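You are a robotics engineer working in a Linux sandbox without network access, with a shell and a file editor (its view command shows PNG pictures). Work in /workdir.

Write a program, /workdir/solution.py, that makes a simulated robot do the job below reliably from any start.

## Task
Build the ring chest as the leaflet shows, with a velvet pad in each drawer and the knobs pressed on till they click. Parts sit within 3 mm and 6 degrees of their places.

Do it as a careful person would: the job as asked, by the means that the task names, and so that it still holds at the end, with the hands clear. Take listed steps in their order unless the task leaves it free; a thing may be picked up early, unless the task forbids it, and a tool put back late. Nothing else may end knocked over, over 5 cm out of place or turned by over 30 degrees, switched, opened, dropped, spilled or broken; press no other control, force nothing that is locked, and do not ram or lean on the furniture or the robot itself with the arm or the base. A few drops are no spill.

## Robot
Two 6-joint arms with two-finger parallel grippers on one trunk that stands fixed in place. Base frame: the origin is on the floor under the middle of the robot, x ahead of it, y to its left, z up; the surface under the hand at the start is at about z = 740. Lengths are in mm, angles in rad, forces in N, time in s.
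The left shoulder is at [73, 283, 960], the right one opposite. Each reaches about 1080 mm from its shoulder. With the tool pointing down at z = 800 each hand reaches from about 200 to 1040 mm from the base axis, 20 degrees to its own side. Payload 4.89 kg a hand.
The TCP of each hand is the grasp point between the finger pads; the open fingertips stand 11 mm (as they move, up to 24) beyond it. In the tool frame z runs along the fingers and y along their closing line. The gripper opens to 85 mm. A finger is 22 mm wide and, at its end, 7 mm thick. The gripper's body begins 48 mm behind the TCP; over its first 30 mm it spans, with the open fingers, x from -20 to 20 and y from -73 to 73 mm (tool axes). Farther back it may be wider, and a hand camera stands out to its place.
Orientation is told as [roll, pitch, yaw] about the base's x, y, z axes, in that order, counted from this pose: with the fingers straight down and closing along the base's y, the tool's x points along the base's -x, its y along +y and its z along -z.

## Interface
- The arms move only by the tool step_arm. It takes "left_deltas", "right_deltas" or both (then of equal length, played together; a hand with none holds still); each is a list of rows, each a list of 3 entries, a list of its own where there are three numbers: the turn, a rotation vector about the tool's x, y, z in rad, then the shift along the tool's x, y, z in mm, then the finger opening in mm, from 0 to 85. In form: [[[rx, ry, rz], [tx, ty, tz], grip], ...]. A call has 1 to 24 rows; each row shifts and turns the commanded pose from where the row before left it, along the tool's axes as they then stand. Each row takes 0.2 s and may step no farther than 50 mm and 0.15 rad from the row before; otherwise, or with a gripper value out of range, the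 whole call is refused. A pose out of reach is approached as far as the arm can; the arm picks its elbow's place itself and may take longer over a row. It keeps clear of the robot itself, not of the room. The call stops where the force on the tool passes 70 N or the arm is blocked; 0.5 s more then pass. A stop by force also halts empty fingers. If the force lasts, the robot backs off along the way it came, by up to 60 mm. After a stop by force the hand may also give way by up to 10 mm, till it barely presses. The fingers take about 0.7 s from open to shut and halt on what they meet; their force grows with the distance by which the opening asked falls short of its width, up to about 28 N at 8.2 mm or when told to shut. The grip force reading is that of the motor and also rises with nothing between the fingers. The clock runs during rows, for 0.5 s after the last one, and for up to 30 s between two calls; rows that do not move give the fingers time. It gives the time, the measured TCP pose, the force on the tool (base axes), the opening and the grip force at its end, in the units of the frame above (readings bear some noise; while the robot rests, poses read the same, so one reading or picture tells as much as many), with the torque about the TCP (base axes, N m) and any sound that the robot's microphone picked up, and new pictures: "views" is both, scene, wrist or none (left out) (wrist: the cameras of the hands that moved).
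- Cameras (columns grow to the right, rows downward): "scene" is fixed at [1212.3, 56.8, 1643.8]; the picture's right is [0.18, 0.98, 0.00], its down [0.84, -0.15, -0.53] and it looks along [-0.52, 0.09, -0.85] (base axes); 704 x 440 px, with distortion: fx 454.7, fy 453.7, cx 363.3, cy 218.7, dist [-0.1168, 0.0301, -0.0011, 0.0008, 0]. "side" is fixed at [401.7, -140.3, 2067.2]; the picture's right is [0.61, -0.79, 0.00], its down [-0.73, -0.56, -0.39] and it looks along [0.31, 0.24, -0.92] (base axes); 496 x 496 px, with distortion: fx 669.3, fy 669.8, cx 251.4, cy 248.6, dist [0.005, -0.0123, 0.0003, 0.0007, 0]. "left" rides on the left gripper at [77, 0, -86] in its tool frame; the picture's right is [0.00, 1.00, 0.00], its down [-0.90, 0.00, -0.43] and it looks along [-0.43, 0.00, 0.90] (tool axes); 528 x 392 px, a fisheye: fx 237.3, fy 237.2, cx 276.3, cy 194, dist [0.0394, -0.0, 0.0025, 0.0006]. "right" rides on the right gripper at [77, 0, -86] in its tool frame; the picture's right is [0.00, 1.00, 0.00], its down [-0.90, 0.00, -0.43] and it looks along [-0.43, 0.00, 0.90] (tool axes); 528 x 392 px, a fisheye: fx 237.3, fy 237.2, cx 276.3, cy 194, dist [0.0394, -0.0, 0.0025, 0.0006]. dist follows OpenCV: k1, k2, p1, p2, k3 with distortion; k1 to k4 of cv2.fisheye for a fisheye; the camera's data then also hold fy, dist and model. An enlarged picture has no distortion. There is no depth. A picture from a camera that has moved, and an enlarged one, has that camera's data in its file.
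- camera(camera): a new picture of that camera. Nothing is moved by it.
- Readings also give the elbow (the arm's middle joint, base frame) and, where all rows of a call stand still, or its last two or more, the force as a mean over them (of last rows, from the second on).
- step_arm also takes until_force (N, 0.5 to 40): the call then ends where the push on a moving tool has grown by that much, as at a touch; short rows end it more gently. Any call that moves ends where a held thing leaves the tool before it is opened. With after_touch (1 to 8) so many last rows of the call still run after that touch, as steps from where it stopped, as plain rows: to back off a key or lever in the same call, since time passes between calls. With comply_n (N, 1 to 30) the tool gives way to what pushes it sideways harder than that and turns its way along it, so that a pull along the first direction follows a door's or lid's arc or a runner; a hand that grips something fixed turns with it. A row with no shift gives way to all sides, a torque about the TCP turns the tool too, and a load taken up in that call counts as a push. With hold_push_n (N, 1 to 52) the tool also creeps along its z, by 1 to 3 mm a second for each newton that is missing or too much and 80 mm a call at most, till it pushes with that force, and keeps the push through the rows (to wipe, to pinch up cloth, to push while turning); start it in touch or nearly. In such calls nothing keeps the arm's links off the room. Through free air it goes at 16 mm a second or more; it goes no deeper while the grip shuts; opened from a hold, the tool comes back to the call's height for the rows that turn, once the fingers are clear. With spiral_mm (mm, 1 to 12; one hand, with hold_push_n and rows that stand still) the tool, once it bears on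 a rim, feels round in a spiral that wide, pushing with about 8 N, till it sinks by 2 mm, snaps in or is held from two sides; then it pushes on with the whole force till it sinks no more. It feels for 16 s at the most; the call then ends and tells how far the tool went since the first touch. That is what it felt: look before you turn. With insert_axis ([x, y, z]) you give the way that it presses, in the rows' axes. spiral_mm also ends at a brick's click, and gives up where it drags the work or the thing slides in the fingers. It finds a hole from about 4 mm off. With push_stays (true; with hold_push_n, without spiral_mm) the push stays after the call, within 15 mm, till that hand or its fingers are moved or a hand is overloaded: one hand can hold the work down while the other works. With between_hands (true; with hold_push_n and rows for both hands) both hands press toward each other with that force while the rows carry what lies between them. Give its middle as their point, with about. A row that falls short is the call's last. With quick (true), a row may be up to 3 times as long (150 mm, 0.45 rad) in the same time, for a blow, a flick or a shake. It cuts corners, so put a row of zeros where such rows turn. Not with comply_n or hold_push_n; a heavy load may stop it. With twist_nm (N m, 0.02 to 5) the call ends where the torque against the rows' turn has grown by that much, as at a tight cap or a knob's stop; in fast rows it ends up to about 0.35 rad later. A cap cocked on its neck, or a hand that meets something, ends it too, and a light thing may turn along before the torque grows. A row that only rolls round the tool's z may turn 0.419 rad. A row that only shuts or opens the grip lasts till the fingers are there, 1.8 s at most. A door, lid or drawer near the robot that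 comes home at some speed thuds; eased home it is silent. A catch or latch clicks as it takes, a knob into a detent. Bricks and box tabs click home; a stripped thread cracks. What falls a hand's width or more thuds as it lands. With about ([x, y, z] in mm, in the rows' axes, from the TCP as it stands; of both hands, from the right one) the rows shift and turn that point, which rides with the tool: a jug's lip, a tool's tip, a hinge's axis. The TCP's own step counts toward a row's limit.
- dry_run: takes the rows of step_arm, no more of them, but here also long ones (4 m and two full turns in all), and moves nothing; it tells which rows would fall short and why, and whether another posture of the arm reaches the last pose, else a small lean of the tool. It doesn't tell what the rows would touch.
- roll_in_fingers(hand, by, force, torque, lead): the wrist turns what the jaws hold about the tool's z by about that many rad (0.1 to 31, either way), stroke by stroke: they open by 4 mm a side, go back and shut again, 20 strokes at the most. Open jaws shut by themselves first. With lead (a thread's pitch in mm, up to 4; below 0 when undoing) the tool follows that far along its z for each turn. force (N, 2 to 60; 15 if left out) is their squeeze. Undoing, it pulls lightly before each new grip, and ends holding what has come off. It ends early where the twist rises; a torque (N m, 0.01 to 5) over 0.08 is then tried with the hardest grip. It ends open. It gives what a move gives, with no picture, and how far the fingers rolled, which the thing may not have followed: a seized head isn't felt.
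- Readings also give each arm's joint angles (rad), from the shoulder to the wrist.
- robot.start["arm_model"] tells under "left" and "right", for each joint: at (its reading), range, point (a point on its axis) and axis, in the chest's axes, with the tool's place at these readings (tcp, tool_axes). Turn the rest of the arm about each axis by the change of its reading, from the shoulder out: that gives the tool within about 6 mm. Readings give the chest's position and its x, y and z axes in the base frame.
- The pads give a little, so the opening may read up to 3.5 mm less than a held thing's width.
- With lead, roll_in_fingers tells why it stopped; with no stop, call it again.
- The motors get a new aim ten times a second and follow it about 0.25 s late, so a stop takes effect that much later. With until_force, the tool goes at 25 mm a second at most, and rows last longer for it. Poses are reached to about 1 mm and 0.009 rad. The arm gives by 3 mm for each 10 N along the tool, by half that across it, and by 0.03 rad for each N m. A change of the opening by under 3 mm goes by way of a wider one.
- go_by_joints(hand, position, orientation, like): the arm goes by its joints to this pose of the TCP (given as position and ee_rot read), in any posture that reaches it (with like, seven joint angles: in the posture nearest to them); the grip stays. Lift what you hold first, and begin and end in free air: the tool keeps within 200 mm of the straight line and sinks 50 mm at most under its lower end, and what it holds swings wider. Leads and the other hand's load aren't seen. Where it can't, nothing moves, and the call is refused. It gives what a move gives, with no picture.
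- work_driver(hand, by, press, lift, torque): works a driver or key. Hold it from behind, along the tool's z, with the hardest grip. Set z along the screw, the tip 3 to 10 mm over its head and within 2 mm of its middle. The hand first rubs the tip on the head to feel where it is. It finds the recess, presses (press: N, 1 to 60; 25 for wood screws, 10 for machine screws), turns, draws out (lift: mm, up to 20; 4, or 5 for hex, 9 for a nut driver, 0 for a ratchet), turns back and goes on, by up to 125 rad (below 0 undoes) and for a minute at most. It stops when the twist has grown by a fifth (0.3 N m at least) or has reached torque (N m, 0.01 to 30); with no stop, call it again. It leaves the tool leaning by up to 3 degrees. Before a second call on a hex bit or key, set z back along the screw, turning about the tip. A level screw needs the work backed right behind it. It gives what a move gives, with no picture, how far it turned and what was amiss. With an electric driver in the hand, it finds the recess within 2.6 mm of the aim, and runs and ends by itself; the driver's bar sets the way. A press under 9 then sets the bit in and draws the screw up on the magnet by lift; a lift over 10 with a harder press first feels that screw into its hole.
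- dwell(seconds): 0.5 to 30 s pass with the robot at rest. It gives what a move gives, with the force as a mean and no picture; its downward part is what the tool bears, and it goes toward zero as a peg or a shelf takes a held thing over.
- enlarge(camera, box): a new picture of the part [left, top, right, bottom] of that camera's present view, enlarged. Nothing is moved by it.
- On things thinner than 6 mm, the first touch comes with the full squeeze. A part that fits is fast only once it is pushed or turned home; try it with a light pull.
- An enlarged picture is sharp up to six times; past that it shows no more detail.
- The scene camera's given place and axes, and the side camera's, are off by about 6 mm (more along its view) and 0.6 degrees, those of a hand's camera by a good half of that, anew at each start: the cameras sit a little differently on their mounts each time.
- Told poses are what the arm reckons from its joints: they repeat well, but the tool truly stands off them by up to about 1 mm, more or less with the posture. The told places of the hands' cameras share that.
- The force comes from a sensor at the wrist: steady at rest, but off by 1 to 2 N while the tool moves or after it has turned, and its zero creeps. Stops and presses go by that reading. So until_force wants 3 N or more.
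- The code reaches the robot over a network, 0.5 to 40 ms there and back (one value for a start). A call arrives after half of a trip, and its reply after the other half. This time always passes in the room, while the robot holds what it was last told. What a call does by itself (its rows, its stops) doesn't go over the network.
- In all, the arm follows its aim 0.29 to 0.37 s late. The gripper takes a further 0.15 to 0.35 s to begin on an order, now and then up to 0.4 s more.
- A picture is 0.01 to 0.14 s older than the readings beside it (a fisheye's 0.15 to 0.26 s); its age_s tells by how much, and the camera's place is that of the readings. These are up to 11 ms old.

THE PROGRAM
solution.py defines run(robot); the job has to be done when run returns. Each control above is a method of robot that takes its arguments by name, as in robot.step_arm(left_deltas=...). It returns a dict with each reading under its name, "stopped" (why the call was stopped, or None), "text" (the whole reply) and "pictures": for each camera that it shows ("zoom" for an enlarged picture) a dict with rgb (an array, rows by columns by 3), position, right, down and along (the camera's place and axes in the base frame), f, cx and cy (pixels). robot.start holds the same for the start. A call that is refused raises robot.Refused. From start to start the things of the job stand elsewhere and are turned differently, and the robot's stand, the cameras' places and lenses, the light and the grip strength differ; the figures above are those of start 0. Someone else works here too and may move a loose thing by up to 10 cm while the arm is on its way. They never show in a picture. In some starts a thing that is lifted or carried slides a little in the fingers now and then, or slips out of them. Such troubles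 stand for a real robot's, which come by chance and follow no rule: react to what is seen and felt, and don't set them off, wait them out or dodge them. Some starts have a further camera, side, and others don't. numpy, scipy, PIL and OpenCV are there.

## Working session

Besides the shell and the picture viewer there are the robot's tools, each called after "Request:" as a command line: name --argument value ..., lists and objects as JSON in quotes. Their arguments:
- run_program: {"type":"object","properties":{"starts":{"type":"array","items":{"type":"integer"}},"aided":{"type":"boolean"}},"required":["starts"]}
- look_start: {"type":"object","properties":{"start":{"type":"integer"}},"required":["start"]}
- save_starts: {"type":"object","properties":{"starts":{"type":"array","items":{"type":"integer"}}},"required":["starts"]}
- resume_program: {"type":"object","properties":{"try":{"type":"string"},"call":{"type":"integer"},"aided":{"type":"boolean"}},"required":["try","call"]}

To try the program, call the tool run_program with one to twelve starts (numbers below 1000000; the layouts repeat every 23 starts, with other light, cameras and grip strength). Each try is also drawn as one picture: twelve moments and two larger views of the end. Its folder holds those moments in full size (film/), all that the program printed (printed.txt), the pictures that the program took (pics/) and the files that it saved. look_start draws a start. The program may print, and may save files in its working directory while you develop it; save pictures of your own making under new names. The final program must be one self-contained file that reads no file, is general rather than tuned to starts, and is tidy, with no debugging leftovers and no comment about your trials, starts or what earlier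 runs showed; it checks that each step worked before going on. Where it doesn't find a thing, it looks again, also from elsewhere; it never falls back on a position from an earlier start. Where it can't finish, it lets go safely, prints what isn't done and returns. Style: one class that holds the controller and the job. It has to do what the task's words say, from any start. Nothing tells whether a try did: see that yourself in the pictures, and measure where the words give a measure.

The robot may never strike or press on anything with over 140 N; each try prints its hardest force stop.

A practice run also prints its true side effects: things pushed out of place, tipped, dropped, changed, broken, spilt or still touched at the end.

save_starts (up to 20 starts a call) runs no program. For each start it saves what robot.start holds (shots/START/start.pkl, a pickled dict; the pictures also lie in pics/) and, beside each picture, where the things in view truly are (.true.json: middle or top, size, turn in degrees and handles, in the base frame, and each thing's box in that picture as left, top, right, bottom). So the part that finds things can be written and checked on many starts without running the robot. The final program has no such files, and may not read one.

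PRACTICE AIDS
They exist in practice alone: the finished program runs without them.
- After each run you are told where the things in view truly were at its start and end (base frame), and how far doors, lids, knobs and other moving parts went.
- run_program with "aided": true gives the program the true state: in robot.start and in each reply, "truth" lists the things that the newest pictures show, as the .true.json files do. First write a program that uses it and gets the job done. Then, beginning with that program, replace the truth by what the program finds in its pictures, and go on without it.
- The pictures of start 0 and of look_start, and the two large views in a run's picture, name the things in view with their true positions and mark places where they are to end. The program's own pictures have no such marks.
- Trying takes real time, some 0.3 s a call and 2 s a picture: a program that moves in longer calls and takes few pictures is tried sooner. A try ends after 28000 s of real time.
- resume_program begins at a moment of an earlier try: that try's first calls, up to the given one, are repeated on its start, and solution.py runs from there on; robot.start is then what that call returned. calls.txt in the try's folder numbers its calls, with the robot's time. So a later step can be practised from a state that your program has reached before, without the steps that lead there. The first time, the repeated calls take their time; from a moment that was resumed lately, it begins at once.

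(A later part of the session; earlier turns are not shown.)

```bash
cd /workdir && wc -l src/main.py dev/*.py && sed -n 1,420p src/main.py
```

```text
  1383 src/main.py
    48 dev/ba.py
     7 dev/cmp.py
    34 dev/col.py
     8 dev/drift.py
    13 dev/e1.py
    36 dev/e2.py
    32 dev/e3.py
    27 dev/e4.py
    14 dev/e5.py
    15 dev/e6.py
    17 dev/e7.py
     8 dev/ed.py
    88 dev/fit.py
    21 dev/fitset.py
    15 dev/grip.py
    17 dev/ins.py
    49 dev/lib.py
  1258 dev/main_019.py
    13 dev/mktruth.py
    57 dev/mock.py
   115 dev/newfit.py
    26 dev/rep.py
    16 dev/sheet.py
    22 dev/show.py
    22 dev/squash.py
    24 dev/surv.py
    33 dev/tune.py
    63 dev/wrap.py
  3481 total
"""Builds the ring chest: a pad in each drawer, the drawers in the case, the knobs on.

Poses are 4 x 4 matrices in mm, angles in degrees. A part's origin is the middle of its
underside, and its x points from the front to the back. A hand's origin is its TCP, its y
the closing line and its z the way back to the wrist. A block is a box, given as the map
from the cube -1..1 onto it.
"""
import contextlib
import itertools

import cv2
import numpy as np
from numpy.linalg import inv, norm
from scipy.ndimage import gaussian_filter1d
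from scipy.optimize import least_squares
from scipy.spatial import ConvexHull
from scipy.spatial.transform import Rotation


def frame(x=0.0, y=0.0, z=0.0, heading=0.0, tilt=0.0, roll=0.0):
    """A pose, or an array of poses. A positive tilt lifts the x axis."""
    values = np.stack(np.broadcast_arrays(x, y, z, roll, np.negative(tilt), heading), -1)
    flat = values.reshape(-1, 6).astype(float)
    poses = np.tile(np.eye(4), (len(flat), 1, 1))
    poses[:, :3, :3] = Rotation.from_euler("xyz", flat[:, 3:], degrees=True).as_matrix()
    poses[:, :3, 3] = flat[:, :3]
    return poses.reshape(values.shape[:-1] + (4, 4))


def coordinates(pose):
    """The arguments of frame that give this pose."""
    roll, pitch, heading = Rotation.from_matrix(pose[:3, :3]).as_euler("xyz", degrees=True)
    return np.array([*pose[:3, 3], heading, -pitch, roll])


def twist(motion):
    """The pose made by a rotation vector in rad and a shift."""
    pose = np.eye(4)
    pose[:3, :3] = Rotation.from_rotvec(motion[:3]).as_matrix()
    pose[:3, 3] = motion[3:]
    return pose


def turn_of(pose):
    return Rotation.from_matrix(pose[:3, :3]).as_rotvec()


def apply(pose, points):
    return points @ np.swapaxes(pose[..., :3, :3], -1, -2) + pose[..., None, :3, 3]


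def unit(vectors):
    return vectors / (norm(vectors, axis=-1, keepdims=True) + 1e-12)


def lattice(x0, x1, y0, y1, spacing):
    x, y = np.mgrid[x0:x1:spacing, y0:y1:spacing]
    return np.stack([x, y, 0.0 * x], -1)


def block(x0, x1, y0, y1, z0, z1):
    box = np.diag([abs(x1 - x0) / 2, abs(y1 - y0) / 2, abs(z1 - z0) / 2, 1.0])
    box[:3, 3] = (x0 + x1) / 2, (y0 + y1) / 2, (z0 + z1) / 2
    return box


def swell(blocks, margin):
    grown = np.array(blocks, float).reshape(-1, 4, 4)
    grown[:, :3, :3] *= 1 + margin / norm(grown[:, :3, :3], axis=1, keepdims=True)
    return grown


def gap(first, second):
    """A lower bound of the distance between two sets of blocks, at most 20 mm."""
    first, second = np.reshape(first, (-1, 4, 4)), np.reshape(second, (-1, 4, 4))
    apart = second[None, :, :3, 3] - first[:, None, :3, 3]
    spans = abs(first[:, None, :3, :3]).sum(3) + abs(second[None, :, :3, :3]).sum(3)
    i, j = np.nonzero((abs(apart) - spans).max(2) < 20)
    a, b = first[i, :3, :3], second[j, :3, :3]
    rows_a, rows_b = a.swapaxes(1, 2), b.swapaxes(1, 2)
    skew = np.cross(rows_a[:, :, None], rows_b[:, None]).reshape(-1, 9, 3)
    axes = unit(np.concatenate([rows_a, rows_b, skew], 1))
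    free = abs(axes @ apart[i, j, :, None])[..., 0] - abs(axes @ a).sum(2) - abs(axes @ b).sum(2)
    return free.max(1).min(initial=20.0)


def hidden(eye, points, blocks):
    """Which points lie in or behind one of the blocks."""
    into = inv(blocks)
    start = apply(into, eye[None])
    ray = apply(into, points) - start + 1e-12
    low, high = (-1 - start) / ray, (1 - start) / ray
    enter, leave = np.minimum(low, high).max(2), np.maximum(low, high).min(2)
    return ((enter < leave) & (enter < 1) & (leave > 0)).any(0)


def slab(x0, x1, y0, y1, z0, z1, bevel):
    """The corners of a box with bevelled edges."""
    box = block(x0, x1, y0, y1, z0, z1)
    return np.vstack([box[:3, 3] + CUBE * (box.diagonal()[:3] - bevel * (1 - axis))
                      for axis in np.eye(3)])


def lathe(*profile):
    """The corners of a solid of revolution, from pairs of radius and height."""
    angles = np.linspace(0, 2 * np.pi, 36, endpoint=False)
    return np.array([[r * np.cos(a), r * np.sin(a), z] for r, z in profile for a in angles])


CUBE = np.array(list(itertools.product((-1.0, 1.0), repeat=3)))
TOOL = np.diag([-1.0, 1.0, -1.0, 1.0])
SIDES = {"left": 1, "right": -1}
OTHER = {"left": "right", "right": "left"}

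# The leaflet's drawers from the bottom up, and each one's place in the case.
SLOTS = {"green": frame(-4.1, 0, 6.0), "cream": frame(-4.1, 0, 40.4), "pink": frame(-4.1, 0, 74.8)}
PAD_SEAT = frame(z=3.0)
KNOB_SEAT = frame(-39.0, 0, 15.0, tilt=90)
LID_TOP = 111.2

WALL = ((0, 3), (2.5, 3), (2.5, 29), (1.5, 30), (0, 30))
SOLIDS = {
    "case": [slab(-43.5, 43.5, -43, 43, 0, 6, 1), slab(-43.5, 40.5, -37, 37, 106.2, LID_TOP, 1),
             slab(-43.5, 34.9, -32.7, -29.7, 6, 106.2, 0.5),
             slab(-43.5, 34.9, 29.7, 32.7, 6, 106.2, 0.5),
             slab(34.9, 37.9, -32.7, 32.7, 6, 106.2, 0.5),
             slab(-43.5, 34.9, -29.7, 29.7, 37.4, 40.4, 0.5),
             slab(-43.5, 34.9, -29.7, 29.7, 71.8, 74.8, 0.5)],
    "drawer": [slab(-39, 39, -29, 29, 0, 3, 0.5)]
    + [np.array([(x, s * (29 - d), z) for x in (-39, 39) for d, z in WALL]) for s in (-1, 1)]
    + [np.array([(s * (39 - d), y, z) for y in (-26.5, 26.5) for d, z in WALL]) for s in (-1, 1)]
    + [apply(KNOB_SEAT, lathe((2, 0), (2, 5), (1, 6)))],
    "pad": [slab(-35.7, 35.7, -25.7, 25.7, 0, 7, 1.6)]
    + [slab(x - 9.75, x + 9.75, -9, 9, 5.3, 22, 3.4) for x in (-20, 0, 20)],
    "knob": [lathe((6, 0), (6, 1.55), (4.6, 2.55)), lathe((4.6, 2.55), (4.6, 5)),
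             lathe((4.6, 5), (7.5, 7), (7.5, 14), (6, 15.55))],
}
BULK = {
    "case": np.array([block(-43.5, 43.5, -43, 43, 0, 6), block(-43.5, 40.5, -37, 37, 6, LID_TOP)]),
    "drawer": np.array([block(-39, 39, -29, 29, 0, 30), block(-45, -39, -2, 2, 13, 17)]),
    "pad": np.array([block(-35.7, 35.7, -25.7, 25.7, 0, 7), block(-30, 30, -9, 9, 7, 22)]),
    "knob": np.array([block(-7.5, 7.5, -7.5, 7.5, 0, 15.6)]),
}
WALLS = np.array([block(-39, -36.5, -29, 29, 0, 30), block(36.5, 39, -29, 29, 0, 30),
                  block(-39, 39, -29, -26.5, 0, 30), block(-39, 39, 26.5, 29, 0, 30)])
FORECOURT = block(-140, 45, -48, 48, 0, 110)

# What the fingers close on, along a part's x and along its y.
WIDTHS = {"case": (84, 74), "drawer": (78, 58), "pad": (59.5, 18), "knob": (15, 15)}
# How much narrower they are told to close. The case would be dented by their full force.
SQUEEZE = {"case": 5, "drawer": 10, "pad": 10, "knob": 10}
# Hand poses in the part's frame.
DRAWER_GRIPS = [frame(-27.1, 0, 25.0, tilt=25), frame(-28.7, 0, 25.1, tilt=33)]
PAD_GRIPS = [frame(0, 0, 33), frame(-4.4, 0, 34.8, tilt=12), frame(-9.5, 0, 35.4, tilt=24),
             frame(4.4, 0, 34.8, tilt=-12)]
KNOB_GRIPS = [frame(11.3, 0, 26.4, tilt=-50)]
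FRONT_VIEW = frame(-215, 0, 175, tilt=25) @ frame(77, 0, -86)
PUSH = frame(-60.2, 0, 30.3, tilt=30)
GRIPS = {
    "case": [frame(heading=h) @ frame(0, 0, 108.7, tilt=t) for t in (0, 15, 30, 42) for h in (0, 180)],
    "drawer": DRAWER_GRIPS + [frame(heading=h) @ frame(-t / 5, 0, 25, tilt=t)
                              for t in (0, 25) for h in (0, 180)],
    "pad": PAD_GRIPS + [frame(-14, 0, 35, tilt=38)] + [frame(heading=90) @ grip for grip in (
        frame(0, 0, 28), frame(-6, 0, 30.5, tilt=20), frame(-11, 0, 30.7, tilt=38))],
    "knob": KNOB_GRIPS,
}
# A fallen knob's poses over the place of its head, and the grips that take it there.
LYING = frame(z=7.5, tilt=90) @ frame(z=-10.5)
UPTURNED = frame(z=15.55, roll=180)
LYING_GRIP = inv(LYING) @ frame(0, 0, 4.3, tilt=12) @ frame(z=24)
UPTURNED_GRIP = inv(UPTURNED) @ frame(-7, 0, 11.5, tilt=-60) @ frame(z=24)
# How each of the two is to rest next, and the grip from which it drops so.
RIGHTING = [(frame(), frame(-5.7, 0, 12.3, tilt=-64) @ frame(z=24)),
            (LYING, inv(LYING) @ frame(-6.5, 0, 7.5, tilt=30) @ frame(z=24))]
# Turns about a part's own z that leave it the same.
SYMMETRY = {"case": [0], "drawer": [0], "pad": [0, 180], "knob": range(0, 360, 15)}

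# How far a fit may turn (rad) and shift (mm) a part, as standard deviations.
LOOSE = np.array([0.01, 0.01, 0.1, 10, 10, 10])
ON_TABLE = np.array([1e-6, 1e-6, 0.3, 10, 10, 0.3])
UNTURNED = np.array([1e-6, 1e-6, 1e-6, 10, 10, 0.3])
UPRIGHT = np.array([0.002, 0.002, 0.3, 10, 10, 2.0])
NUDGED = np.array([1e-4, 1e-4, 0.006, 3, 3, 1])
IN_HAND = np.array([0.006, 0.3, 0.006, 5, 0.3, 5])
IN_DRAWER = np.array([0.01, 0.01, 0.01, 0.5, 0.5, 0.4])
IN_SLOT = np.array([0.001, 0.001, 0.01, 5, 0.7, 0.3])
ON_STUD = np.array([0.001, 0.001, 0.001, 0.5, 0.5, 0.5])
RESTRAINT = 0.004

# Sideways offsets in mm for one try after another at a slot or a stud.
MISSES = np.array([(0, 0), (0, 0), (0, 1), (0, -1), (1, 0), (-1, 0)])
NEARBY = frame([0, 8, -8, 0, 0], [0, 0, 0, 8, -8])
AWAY = frame(5000)
HOVER = 70.0
MARGIN = 4.0
# The second hand's force on the lid in N, and the share of its height that the case gives per N.
LIGHT_HOLD, FIRM_HOLD = 9, 16
GIVE = 0.0013
PATIENCE = 12


def lowered(colour, force):
    """A drawer's place in the case, whose walls give a little under a force on the lid."""
    return frame(z=-GIVE * force * SLOTS[colour][2, 3]) @ SLOTS[colour]


class ChestBuilder:
    """The two arms, what their cameras have found, and the steps of the leaflet."""

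    def __init__(self, robot):
        self.robot = robot
        self.reading = dict(robot.start)
        self.aim = {hand: self.pose(hand) for hand in SIDES}
        self.opening = {hand: 85.0 for hand in SIDES}
        self.level = {hand: 740.0 for hand in SIDES}
        self.mount, self.base = {}, {}
        for hand in SIDES:
            picture = robot.start["pictures"][hand]
            camera = np.eye(4)
            axes = np.transpose([picture[key] for key in ("right", "down", "along")])
            camera[:3, :3] = Rotation.from_matrix(axes).as_matrix()
            camera[:3, 3] = picture["position"]
            self.mount[hand] = inv(self.pose(hand)) @ camera
            self.base[hand] = np.add(robot.start["chest position"],
                                     robot.start["arm_model"][hand]["point"][0])
        self.edges = {}
        self.calibrated = set()
        self.parts = {}
        self.held = {}
        self.leaflet = np.zeros((0, 4, 4))
        self.table = None
        self.worker = None
        self.hold = 0
        self.filled, self.lined, self.shelved, self.closed, self.knobbed = (set() for _ in range(5))
        self.origin = {}

    # ------------------------------------------------------------------ the job

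    def run(self):
        troubles = 0
        while self.steps_left() and troubles < PATIENCE:
            try:
                self.survey()
                self.calibrate()
                self.take_step()
            except (RuntimeError, self.robot.Refused) as trouble:
                print("Trouble:", trouble)
                troubles += 1
            self.withdraw()
        for what, _, _ in self.steps_left():
            print("Not done:", what)

    def steps_left(self):
        """The leaflet's steps that are still to do, in its order."""
        steps = []
        for colour in SLOTS:
            if colour not in self.lined:
                steps.append((f"the pad in the {colour} drawer", self.line_drawer, colour))
            if colour not in self.closed:
                steps.append((f"the {colour} drawer in the case", self.shelve_drawer, colour))
        return steps + [(f"the knob on the {colour} drawer", self.mount_knob, colour)
                        for colour in SLOTS if colour not in self.knobbed]

    def take_step(self):
        if self.worker is None:
            side = sum(self.parts[colour][1, 3] for colour in SLOTS if colour in self.parts)
            self.worker = "left" if side >= 0 else "right"
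        _, action, colour = self.steps_left()[0]
        action(colour)

    def line_drawer(self, colour):
        """Lowers a pad into the drawer."""
        if colour in self.filled:
            self.check_lining(colour)
            return

        def seats(hand, grip):
            for seat in PAD_SEAT @ frame(heading=SYMMETRY["pad"]):
                poses = frame(z=[0, 35, HOVER]) @ self.part(colour) @ seat @ grip
                if self.is_clear(hand, poses, 23, skip=[colour]):
                    yield seat

        def suits(hand, grip):
            return bool(list(seats(hand, grip)))

        self.make_way(lambda: any(suits(hand, grip) for hand in SIDES for grip in PAD_GRIPS), [colour])
        hand = self.fetch(self.loose("pad", self.parts[colour]), PAD_GRIPS, suits)
        seat = next(seats(hand, inv(self.held[hand][1])), None)
        if seat is None:
            raise RuntimeError("the pad can't be brought to the drawer")
        for beyond in (45, 25, 0):
            stand = self.carrying(hand, self.parts[colour] @ seat @ frame(beyond, 0, 42))
            if self.is_clear(hand, stand[None], 23, margin=8, travelling=True):
                break
        self.travel(hand, stand)
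        view = self.look(hand, self.bulk(colour), self.load(hand))
        self.check_held(hand, view)
        seat = self.locate(colour, view) @ seat
        self.align(hand, seat @ frame(z=32), [0, 0, 4], 0.8)
        self.move(hand, [frame(z=-33) @ self.aim[hand]], pace=4, until_force=4)
        height = (inv(seat) @ self.pose(hand) @ self.held[hand][1])[2, 3]
        if height > 9:
            self.move(hand, [frame(z=42 - height) @ self.aim[hand]])
            raise RuntimeError(f"the pad stopped {height:.0f} mm above the drawer's floor")
        self.release(hand, 23)
        self.move(hand, [frame(z=HOVER) @ self.aim[hand]])
        self.filled.add(colour)
        self.check_lining(colour, hand)

    def check_lining(self, colour, hand=None):
        """Looks whether the pad lies flat on the drawer's floor."""
        if hand is None:
            self.make_way(lambda: any(self.takers(colour)))
            hand, pose, grip = next(self.takers(colour))
            self.park(OTHER[hand])
            self.travel(hand, pose @ grip @ frame(z=HOVER), 85)
        view = self.look(hand, self.bulk(colour))
        drawer = self.locate(colour, view)
        if self.fit("pad", drawer @ PAD_SEAT, view, IN_DRAWER, 1.5, drawer @ WALLS)[1] < 0.5:
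            raise RuntimeError(f"the pad doesn't lie flat in the {colour} drawer")
        self.lined.add(colour)

    def shelve_drawer(self, colour):
        """Slides the drawer into its slot and pushes it home."""
        self.arrange_case()
        if colour not in self.shelved:
            self.insert_drawer(colour)
            self.push_home(colour, 35)
        self.close_drawers()

    def insert_drawer(self, colour):
        """Carries the drawer more than half way into its slot, and lets it go."""
        self.look_at_front()
        hand = self.fetch([colour], DRAWER_GRIPS, lambda taker, grip: taker == self.worker)
        self.travel(hand, self.carrying(hand, self.slot(colour) @ frame(-92, 0, 1)))
        self.hold_case(LIGHT_HOLD)
        for miss in MISSES:
            view = self.look(hand, self.load(hand), self.bulk("case"))
            self.check_held(hand, view)
            inward = self.locate("case", view, NUDGED)[:3, 0]
            slot = self.slot(colour) @ frame(z=0.55)
            self.align(hand, slot @ frame(-82, *0.6 * miss), -5 * inward, 0.4)
            ahead = frame(*47 * inward) @ self.aim[hand]
            self.move(hand, [ahead], pace=2.2, until_force=5)
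            if norm(self.pose(hand)[:3, 3] - ahead[:3, 3]) < 4:
                break
            self.move(hand, [frame(*-57 * inward) @ ahead], pace=8, rest=3)
        else:
            raise RuntimeError(f"the {colour} drawer meets something on its way in")
        self.release(hand, 68)
        self.shelved.add(colour)
        self.move(hand, [frame(*-50 * inward) @ frame(z=15) @ self.aim[hand]])

    def push_home(self, colour, proud):
        """Pushes the drawer's front with the fingertips, one on each side of the stud."""
        before, home, after = self.slot(colour) @ frame([-proud - 24, 3, -30]) @ PUSH
        self.travel(self.worker, before, 26)
        self.hold_case(LIGHT_HOLD)
        self.move(self.worker, [home], pace=4, until_force=5)
        self.move(self.worker, [after])

    def close_drawers(self):
        """Looks whether the drawers are home with their knobs on, and pushes in any that isn't."""
        for _ in range(5):
            view = self.look_at_front()
            for colour in reversed([colour for colour in SLOTS if colour in self.shelved]):
                self.closed.discard(colour)
                proud = self.standing_out(colour, view)
                if proud > 1.8:
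                    self.push_home(colour, proud)
                    break
                self.closed.add(colour)
            else:
                return
        raise RuntimeError("a drawer doesn't go home")

    def standing_out(self, colour, view):
        """How far a drawer stands out of its slot. Also notes whether it has its knob."""
        home = self.slot(colour)
        insides = self.insides()
        drawer, match = self.fit(colour, home @ frame(-np.arange(0, 42, 4)), view, IN_SLOT, 2.5, insides)
        if match < 0.4:
            raise RuntimeError(f"the {colour} drawer isn't seen in its slot")
        if self.fit("knob", drawer @ KNOB_SEAT, view, ON_STUD, 1, insides)[1] < 0.55:
            self.knobbed.discard(colour)
        return -(inv(home) @ drawer)[0, 3]

    def mount_knob(self, colour):
        """Presses a knob on the drawer's stud while the other hand holds the case down."""
        self.arrange_case()
        self.close_drawers()
        knobs = self.loose("knob", self.parts["case"])
        hand = self.fetch(knobs, KNOB_GRIPS, lambda taker, grip: taker == self.worker)
        for miss in MISSES:
            self.travel(hand, self.carrying(hand, self.slot(colour) @ KNOB_SEAT @ frame(24, 0, 18)))
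            self.hold_case(FIRM_HOLD)
            view = self.look(hand, self.bulk("case"))
            inward = self.locate("case", view, NUDGED)[:3, 0]
            drawer, match = self.fit(colour, self.slot(colour), view, IN_SLOT / 4, 1, self.insides())
            if match < 0.4:
                raise RuntimeError(f"the stud of the {colour} drawer isn't seen")
            self.check_held(hand)
            self.align(hand, self.spun(hand, drawer @ KNOB_SEAT @ frame(*miss, 9)), -4 * inward, 0.5)
            pressed = frame(*14 * inward) @ self.aim[hand]
            if "snap" in self.move(hand, [pressed], pace=2, until_force=9)["text"]:
                break
            self.move(hand, [frame(*-23 * inward) @ pressed], pace=6)
        else:
            raise RuntimeError(f"the knob doesn't click on the {colour} drawer")
        self.release(hand, 26)
        self.move(hand, [frame(*-25 * inward) @ self.aim[hand]], pace=10)
        self.knobbed.add(colour)
        self.closed.discard(colour)
        self.close_drawers()

    def spun(self, hand, knob):
        """The knob's pose, spun about its axis so that the hand holding it is level."""
        poses = knob @ frame(heading=np.arange(-30, 30, 0.25))
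        return poses[abs((poses @ inv(self.held[hand][1]))[:, 2, 1]).argmin()]
```

```bash
cd /workdir && sed -n 420,900p src/main.py
```

```text
    # ------------------------------------------------------------------ the case

    def slot(self, colour):
        return self.part("case") @ lowered(colour, self.hold)

    def insides(self):
        return self.parts["case"] @ block(-41.5, 43, -39, 39, 1, LID_TOP - 3)[None]

    def hold_pose(self):
        """Where the second hand can bear on the lid, or None."""
        hand, case = OTHER[self.worker], self.parts["case"]
        lid = (case @ frame(z=LID_TOP))[:3, 3]
        press = self.slot("pink") @ KNOB_SEAT @ frame([0, 24], 0, [0, 18]) @ KNOB_GRIPS[0]
        for tilt, turn in itertools.product((0, 12, 24), (0, 40, -40)):
            heading = self.bearing(hand, lid) + turn * SIDES[hand]
            pose = frame(*lid, heading) @ frame(z=11 * np.sin(np.radians(tilt)), tilt=tilt) @ frame(z=23.5)
            poses = frame(z=[-10, 25]) @ pose
            if (self.is_clear(hand, poses, 30, skip=["case"]) and
                    gap(self.body(hand, poses, 30), self.body(self.worker, press, 15)) >= 20):
                return pose
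        return None

    def hold_case(self, force):
        """The second hand bears on the lid, so that the light case doesn't slide away."""
        if self.hold:
            return
        hand, pose = OTHER[self.worker], self.hold_pose()
        if pose is None:
            raise RuntimeError("the second hand can't reach the case")
        self.travel(hand, frame(z=12) @ pose, 30)
        self.hold = force
        self.move(hand, [frame(z=-2) @ pose], pace=3, until_force=4)
        down = -(pose @ TOOL)[2, :3]
        self.move(hand, [], rest=15, hold_push_n=force, push_stays=True, insert_axis=down.tolist())
        if abs(self.pose(hand)[2, 3] - pose[2, 3]) > 9:
            raise RuntimeError("the lid wasn't felt under the fingers")

    def leave_case(self):
        """Takes the second hand off the lid."""
        if self.hold:
            hand = OTHER[self.worker]
            above = frame(z=40) @ self.pose(hand)
            if self.move(hand, [above], pace=6)["stopped"]:
                self.move(hand, [above], pace=6)
            self.aim[hand] = self.pose(hand)
            self.hold = 0

    def is_workable(self, margin=MARGIN):
        """Whether the hands could do the rest of the job with the case standing as it does."""
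        case = self.part("case")
        if self.inland(apply(case @ FORECOURT, CUBE)).min() < margin:
            return False
        if gap(case @ FORECOURT, self.others("case")) < margin:
            return False
        for slot in case @ np.array(list(SLOTS.values())):
            poses = np.concatenate([slot @ frame([-95, -30]) @ DRAWER_GRIPS[0],
                                    slot @ KNOB_SEAT @ frame([0, 24], 0, [0, 18]) @ KNOB_GRIPS[0]])
            if not self.is_clear(self.worker, poses, 58, ["case"], margin, stretch=800 - margin):
                return False
        return (self.is_clear(self.worker, case @ FRONT_VIEW[None], 85, skip=["case"])
                and self.hold_pose() is not None)

    def arrange_case(self):
        self.make_way(self.is_workable, ["case"])

    def case_sites(self):
        """Yields sites where both hands can work at the case, those that block fewest parts first."""
        def within_reach():
            return sum(any(self.takers(name, DRAWER_GRIPS if name in SLOTS else None))
                       for name in self.parts if name != "case")

        case, spots = self.parts["case"], self.spots(20)
        headings = SIDES[self.worker] * np.arange(-75, 16, 15)
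        sites = frame(spots[:, :1], spots[:, 1:], case[2, 3], headings).reshape(-1, 4, 4)
        cost = norm(sites[:, :2, 3] - case[:2, 3], axis=1) + np.tile(abs(abs(headings) - 30), len(spots))
        most, worse = self.supposing("case", AWAY, within_reach), []
        for site in sites[np.argsort(cost)]:
            if self.supposing("case", site, lambda: self.is_workable(15)):
                if all(self.supposing("case", near, within_reach) == most for near in NEARBY @ site):
                    yield site
                else:
                    worse.append(site)
        yield from worse

    def look_at_front(self):
        self.leave_case()
        self.park(OTHER[self.worker])
        case = self.parts["case"]
        self.travel(self.worker, case @ FRONT_VIEW, 85)
        view = self.look(self.worker, self.bulk("case"), case @ block(-85, 0, -30, 30, 6, 36)[None])
        self.locate("case", view, UPRIGHT)
        return view

    # ------------------------------------------------------------------ handling

    @staticmethod
    def kind(name):
        return "drawer" if name in SLOTS else name.split()[0]

    def part(self, name):
        if name not in self.parts:
            raise RuntimeError(f"the {name} part isn't to be seen")
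        return self.parts[name]

    def loose(self, kind, pose):
        """The loose parts of a kind, the nearest to this pose first."""
        names = [name for name in self.parts if self.kind(name) == kind]
        if not names:
            raise RuntimeError(f"no loose {kind} is to be seen")
        return sorted(names, key=lambda name: norm(self.parts[name][:3, 3] - pose[:3, 3]))

    def width(self, name, grip):
        return WIDTHS[self.kind(name)][int(abs(grip[1, 1]) > 0.7)]

    def can_take(self, hand, name, pose, grip):
        grasp = pose @ grip
        poses = np.concatenate([grasp @ frame(z=[0, 20, 45, HOVER]), frame(z=[15]) @ grasp])
        return self.is_clear(hand, poses, self.width(name, grip) + 11, skip=[name])

    def takers(self, name, grips=None, suits=lambda hand, grip: True):
        """Yields each hand, pose of the part and grip by which it can be taken."""
        kind, pose = self.kind(name), self.part(name)
        poses = pose @ frame(heading=SYMMETRY[kind])
        if self.has_fallen(name):
            if grips:
                return
            lying = pose[2, 2] > -0.5
            poses, grips = pose[None] if lying else poses, [LYING_GRIP if lying else UPTURNED_GRIP]
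        for grip, hand in itertools.product(grips or GRIPS[kind], SIDES):
            if suits(hand, grip):
                strain = self.arm(hand, poses @ grip)[0]
                for turned in poses[np.argsort(strain)[:(strain < 1).sum()]]:
                    if self.can_take(hand, name, turned, grip):
                        yield hand, turned, grip

    def has_fallen(self, name):
        return self.parts[name][2, 2] < 0.5

    def fetch(self, names, grips, suits):
        """Picks up one of these parts in a way that suits, making that possible first."""
        def ways(*wishes):
            return ((name, *way) for name in names for way in self.takers(name, *wishes))

        for _ in range(3):
            self.make_way(lambda: any(ways()))
            self.make_way(lambda: any(ways(grips, suits)), names)
            name, hand, pose, grip = next(ways(grips, suits))
            if self.pick(hand, name, pose, grip):
                return hand
        raise RuntimeError(f"the {name} keeps falling over")

    def supposing(self, name, pose, question):
        """Answers the question as if the part stood at this pose."""
        real, self.parts[name] = self.parts[name], pose
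        answer = question()
        self.parts[name] = real
        return answer

    def make_way(self, is_good, names=()):
        """Moves parts until is_good() holds: one of these, or one that is in the way."""
        for _ in range(7):
            if is_good():
                return
            blockers = [name for name in list(self.parts)
                        if name not in names and self.supposing(name, AWAY, is_good)]
            if not any(self.shift(name, is_good)
                       for name in sorted([*names, *blockers], key=lambda name: name == "case")):
                break
        raise RuntimeError("there is no room for the next move")

    def shift(self, name, is_good):
        """Moves the part to the nearest place where is_good() holds. Tells whether it tried.

        A fallen knob is turned a quarter turn nearer to standing instead.
        """
        ways = {(hand, grip.tobytes()): (hand, pose, grip)
                for hand, pose, grip in reversed(list(self.takers(name)))}
        if not ways:
            return False
        ways = list(ways.values())[::-1]
        fallen = self.has_fallen(name)
        rest, leave = RIGHTING[int(self.parts[name][2, 2] < -0.5)] if fallen else (np.eye(4), None)
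        for spot in self.case_sites() if name == "case" else self.resting_places(name, ways[0][1]):
            spot = spot @ rest
            for hand, pose, grip in ways:
                if self.can_take(hand, name, spot, leave if fallen else grip):
                    break
            else:
                continue
            if fallen or all(self.supposing(name, near, is_good) for near in NEARBY @ spot):
                if self.pick(hand, name, pose, grip):
                    if fallen:
                        self.held[hand] = name, inv(leave)
                    self.put_down(hand, spot)
                    self.park(OTHER[self.worker])
                return True
        return False

    def resting_places(self, name, pose):
        """Yields upright poses on the free table, the nearest to this pose first."""
        spots, others = self.spots(30), self.others(name)
        if "case" in self.parts:
            others = np.concatenate([others, self.parts["case"] @ FORECOURT[None]])
        heading = np.degrees(np.arctan2(-pose[0, 1], pose[1, 1]))
        for x, y in spots[np.argsort(norm(spots - pose[:2, 3], axis=1))]:
            for turn in (0, 45, -45, 90, -90, 135, -135, 180):
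                spot = frame(x, y, self.level[self.worker], heading + turn)
                if gap(spot @ BULK[self.kind(name)], others) >= 20:
                    yield spot

    def pick(self, hand, name, pose, grip):
        """Takes the part and lifts it a little, unless it turns out to rest in another way."""
        width = self.width(name, grip)
        self.park(OTHER[hand])
        self.parts[name] = pose
        self.travel(hand, pose @ grip @ frame(z=HOVER), width + 11)
        if self.kind(name) == "knob":
            found = self.locate_knob(name, self.look(hand, swell(self.bulk(name), 8)))
        else:
            found = self.locate(name, self.look(hand, self.bulk(name)))
        if norm(turn_of(inv(pose) @ found)) > 0.35:
            return False
        self.move(hand, [found @ grip @ frame(z=25)], rest=0)
        if self.move(hand, [found @ grip], pace=5, until_force=8)["stopped"]:
            self.move(hand, [found @ grip @ frame(z=HOVER)])
            raise RuntimeError(f"the fingers met something on their way to the {name}")
        self.grip(hand, width - SQUEEZE[self.kind(name)])
        felt = self.reading[hand + "_gripper_width"]
        if not -3.5 < felt - width < 2:
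            self.grip(hand, width + 11)
            self.move(hand, [self.aim[hand] @ frame(z=HOVER)])
            raise RuntimeError(f"the fingers closed to {felt:.0f} mm on the {name}")
        self.held[hand], self.origin[hand] = (name, inv(grip)), found
        del self.parts[name]
        self.insist(self.move(hand, [frame(z=8) @ self.aim[hand]], pace=4))
        return True

    def put_down(self, hand, pose):
        name = self.held[hand][0]
        self.travel(hand, self.carrying(hand, frame(z=8) @ pose))
        self.move(hand, [self.carrying(hand, frame(z=-1) @ pose)], pace=2, until_force=4)
        self.release(hand, self.width(*self.held[hand]) + 11)
        self.parts[name] = pose
        self.move(hand, [self.aim[hand] @ frame(z=HOVER)])

    def release(self, hand, opening):
        del self.held[hand]
        self.grip(hand, opening)

    def carrying(self, hand, pose):
        """The hand's pose that brings what it holds to this pose."""
        return pose @ inv(self.held[hand][1])

    def check_held(self, hand, view=None):
        """Measures how the part really sits in the fingers. Gives how far it has slid."""
        view = view or self.look(hand, self.load(hand))
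        name, seat = self.held[hand]
        kind, before = self.kind(name), view["pose"] @ seat
        if kind == "knob":
            guesses, freedom, reach = before @ frame([0, -3, 3, -6, 6]), IN_HAND * [1, 0.2, 1, 1, 1, 1], 3
        else:
            guesses, freedom, reach = frame(z=[0, -5]) @ before, IN_HAND, 7
        pose, match = self.fit(kind, guesses, view, freedom, reach, pivot=view["pose"])
        if match < 0.4:
            raise RuntimeError(f"the {name} isn't seen in the fingers")
        self.held[hand] = name, inv(view["pose"]) @ pose
        return norm(apply(pose, SOLIDS[kind][0]) - apply(before, SOLIDS[kind][0]), axis=1).max()

    def withdraw(self):
        """Sets down whatever is held and takes both hands away."""
        self.leave_case()
        for hand in sorted(SIDES, key=lambda hand: (hand in self.held, hand == self.worker)):
            try:
                if hand in self.held:
                    self.put_down(hand, self.origin[hand])
                self.park(hand)
            except (RuntimeError, self.robot.Refused) as trouble:
                print("Trouble:", trouble)
                self.escape(hand)

    def escape(self, hand):
        """Lowers a load till it rests, lets it go, and draws the hand back along its fingers."""
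        if hand in self.held:
            fall = apply(self.load(hand), CUBE)[..., 2].min() - self.level[hand]
            with contextlib.suppress(RuntimeError):
                self.move(hand, [frame(z=-fall - 2) @ self.aim[hand]], pace=4, until_force=4)
                self.release(hand, self.width(*self.held[hand]) + 11)
        back = self.aim[hand] @ frame(z=50)
        self.move(hand, [back, frame(z=max(930 - back[2, 3], 0)) @ back], pace=5, until_force=10)

    # ------------------------------------------------------------------ moving

    def pose(self, hand):
        pose = np.eye(4)
        pose[:3, :3] = Rotation.from_euler("xyz", self.reading[hand + "_ee_rot"]).as_matrix()
        pose[:3, 3] = self.reading[hand + "_position"]
        return pose

    def bearing(self, hand, point):
        """The heading from the arm's base to the point."""
        reach = point - self.base[hand]
        return np.degrees(np.arctan2(reach[1], reach[0]))

    def between(self, hand, start, end, pace, turn=7.0):
        """Poses on the straight way from start to end, turning the way the wrist allows."""
        ends = np.array([coordinates(start), coordinates(end)])
        azimuth = np.array([self.bearing(hand, place) for place in ends[:, :3]]) + 10 * SIDES[hand]
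        ends[:, 3] = azimuth + (ends[:, 3] - azimuth + 180) % 360 - 180
        change = ends[1] - ends[0]
        count = int(max(norm(change[:3]) / pace, norm(change[3:]) / turn)) + 1
        return frame(*np.linspace(ends[0], ends[1], count + 1)[1:].T)

    def move(self, hand, corners, opening=None, pace=30.0, rest=2, **options):
        """Moves straight from corner to corner, by pace mm a row. Gives the last reply."""
        if opening is not None:
            self.opening[hand] = float(opening)
        poses = []
        for start, end in zip([self.aim[hand]] + corners, corners):
            poses += [start] * bool(poses) + list(self.between(hand, start, end, pace))
        poses += [poses[-1] if poses else self.aim[hand]] * rest
        for first in range(0, len(poses), 24):
            chain = np.array([self.aim[hand]] + poses[first:first + 24]) @ TOOL
            rows = [[turn_of(step).tolist(), step[:3, 3].tolist(), self.opening[hand]]
                    for step in inv(chain[:-1]) @ chain[1:]]
            reply = self.robot.step_arm(**{hand + "_deltas": rows}, **options)
            self.reading.update(reply)
            start, self.aim[hand] = self.aim[hand], chain[-1] @ TOOL
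            if reply["stopped"]:
                way = unit((self.aim[hand] - start)[:3, 3])
                reached = frame(*way * (way @ (self.pose(hand) - start)[:3, 3])) @ start
                self.aim[hand] = reached if "row's line" in reply["stopped"] else self.pose(hand)
                break
        if hand in self.held:
            name = self.held[hand][0]
            if reply[hand + "_gripper_width"] < self.width(*self.held[hand]) - 3.5:
                del self.held[hand]
                raise RuntimeError(f"the {name} slipped out of the fingers")
        return reply

    def grip(self, hand, opening):
        self.move(hand, [], opening, rest=1)

    @staticmethod
    def insist(reply):
        if reply["stopped"]:
            raise RuntimeError(f"a move was stopped: {reply['stopped']}")

    def align(self, hand, goal, back, tolerance):
        """Brings the held part to the goal, and again if it has slid in the fingers meanwhile."""
        for _ in range(4):
            self.settle(hand, goal, back, tolerance)
            if self.check_held(hand) < 0.4 + tolerance:
                return

    def settle(self, hand, goal, back, tolerance):
        """Closes in on the goal. Each try comes the same way from back, as the joints stick."""
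        aim = self.carrying(hand, goal)
        corners = apply(BULK[self.kind(self.held[hand][0])][0], CUBE)
        for tries in range(9):
            lead = frame(*back) @ aim
            swing = lead @ frame(0, 2.5, 0, 0.8, 0.8, -0.8)
            self.insist(self.move(hand, [swing, lead, aim], pace=5, rest=4))
            pose = self.pose(hand) @ self.held[hand][1]
            aside = np.cross(apply(goal, corners) - apply(pose, corners), unit(np.array(back)))
            if norm(aside, axis=1).max() < tolerance + 0.04 * tries:
                return
            error = inv(pose) @ goal
            aim = goal @ twist(0.7 * np.r_[turn_of(error), error[:3, 3]]) @ inv(goal) @ aim

    def park(self, hand):
        home = frame(600, 540 * SIDES[hand], 1030)
        if norm(self.aim[hand][:3, 3] - home[:3, 3]) > 10:
            self.travel(hand, home, 85)

    def travel(self, hand, goal, opening=None):
        """Goes to the goal by the first way that is clear."""
        start = self.aim[hand]
        width = self.reading[hand + "_gripper_width"]
        widths = {width, opening or width}
        for margin in (15, 6):
            for corners in self.routes(hand, start, goal):
                poses = np.concatenate([self.between(hand, a, b, 10) for a, b in zip([start] + corners, corners)])
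                midway = norm(poses[:, None, :3, 3] - [start[:3, 3], goal[:3, 3]], axis=2).min(1) > 3 * margin
                if all(self.is_clear(hand, some, width, margin=least, travelling=True)
                       for some, least in ((poses[midway], margin), (poses[~midway], 2.5))
                       for width in widths if len(some)):
                    self.follow(hand, corners, opening)
                    return
        raise RuntimeError(f"there is no clear way for the {hand} hand")

    def follow(self, hand, corners, opening):
        """Goes along the corners. What the arm was told drifts, so that is reckoned anew."""
        goal = corners[-1]
        for way in (corners, [goal]):
            self.insist(self.move(hand, way, opening, 20 if hand in self.held else 40, rest=3))
            error = inv(goal) @ self.pose(hand)
            if norm(error[:3, 3]) < 3:
                self.aim[hand] = goal @ twist([*turn_of(error) / 4, *error[:3, 3] / 2])
                return
            self.aim[hand] = self.pose(hand)
        raise RuntimeError(f"the {hand} hand fell short of its goal")

    def routes(self, hand, start, goal):
        """Yields ways as lists of corners, the best first.

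        A load is carried low and as it stood, and is turned and raised near its goal.
        """
        def at(pose, place):
            return frame(*(place - pose[:2, 3])) @ pose

        if hand in self.held:
            spots = np.vstack([goal[:2, 3], start[:2, 3], self.spots(35)])
            cost = norm(spots - start[:2, 3], axis=1) + 2 * norm(spots - goal[:2, 3], axis=1)
            for spot in spots[np.argsort(cost)[:120]]:
                yield [at(start, spot), at(goal, spot), goal]
        else:
            yield [goal]
        for rise, pull in itertools.product((20, 32, 60, 100, 150, 210, 280), (0, 70, 150)):
            height = min(start[2, 3], goal[2, 3]) + rise
            corners = []
            for pose in (start, goal):
                inward = unit(self.base[hand][:2] - pose[:2, 3])
                corners.append(frame(*pull * inward, max(height - pose[2, 3], 0)) @ pose)
            yield corners + [goal]

    # ------------------------------------------------------------------ room

    def arm(self, hand, poses, stretch=806.0):
        """For each pose of the hand: the arm's strain (1 at a limit), and its links' blocks."""
        side, base, up = SIDES[hand], self.base[hand], poses[:, :3, 2]
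        wrist = poses[:, :3, 3] + 242.1 * up
        reach = (wrist - base)[:, :2]
        azimuth = (np.arctan2(reach[:, 1], reach[:, 0])
                   + np.arcsin(side * 134 / np.maximum(norm(reach, axis=1), 134)))
        across = np.stack([-np.sin(azimuth), np.cos(azimuth), 0 * azimuth], 1)
        link = unit(np.cross(across, up))
        knuckle = wrist - 100 * link
        cuff = knuckle + side * 134 * across
        span = norm(cuff - base, axis=1, keepdims=True)
        along = np.minimum((425 ** 2 - 392.2 ** 2 + span ** 2) / (2 * span), 425)
        way = (cuff - base) / span
        elbow = base + along * way + np.sqrt(425 ** 2 - along ** 2) * np.cross(way, across)
        spin = np.arccos(np.clip((link * poses[:, :3, 0]).sum(1), -1, 1))
        strain = np.max([span[:, 0] / stretch, spin / 2.85, abs((across * up).sum(1)) / 0.85], 0)
        links = []
        for a, b, side_way in ((elbow, cuff, across), (cuff, knuckle, link),
                               (knuckle, wrist, across), (wrist, wrist - 90 * up, link)):
            axis = unit(b - a)
            columns = [(b - a) / 2 + 52 * axis, 42 * side_way, 42 * np.cross(axis, side_way), (a + b) / 2]
            box = np.tile(np.eye(4), (len(poses), 1, 1))
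            box[:, :3] = np.stack(columns, 2)
            links.append(box)
        return strain, np.stack(links, 1)

    @staticmethod
    def gripper(opening):
        """The gripper's blocks; the last is its camera."""
        half = opening / 2
        tip = -np.interp(opening, [18, 40, 58, 70, 85], [24, 22.6, 19.2, 16, 11])
        palm = max(66, half + 32)
        blocks = []
        for s in (-1, 1):
            blocks += [block(-11, 11, s * half, s * (half + 7), tip, tip + 38),
                       block(-8, 8, s * half, s * (half + 13.5), tip + 6, tip + 43),
                       block(-20, 20, s * half, s * (half + 32), tip + 45, 55)]
        return np.array(blocks + [block(-20, 20, -palm, palm, 55, 100), block(28, 57, -18, 18, 83, 122),
                                  block(-102, -36, -15, 15, 82, 128)])

    def body(self, hand, poses, opening):
        return np.concatenate([poses[:, None] @ self.gripper(opening), self.arm(hand, poses)[1]], 1)

    def bulk(self, name):
        """The blocks of a part where it stands; the case's take in its studs and knobs."""
        blocks = [BULK[self.kind(name)]]
        if name == "case":
            blocks += [SLOTS[colour] @ BULK["drawer"][1:] for colour in self.shelved]
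            blocks += [SLOTS[colour] @ KNOB_SEAT @ BULK["knob"] for colour in self.knobbed]
        return self.parts[name] @ np.concatenate(blocks)

    def load(self, hand):
```

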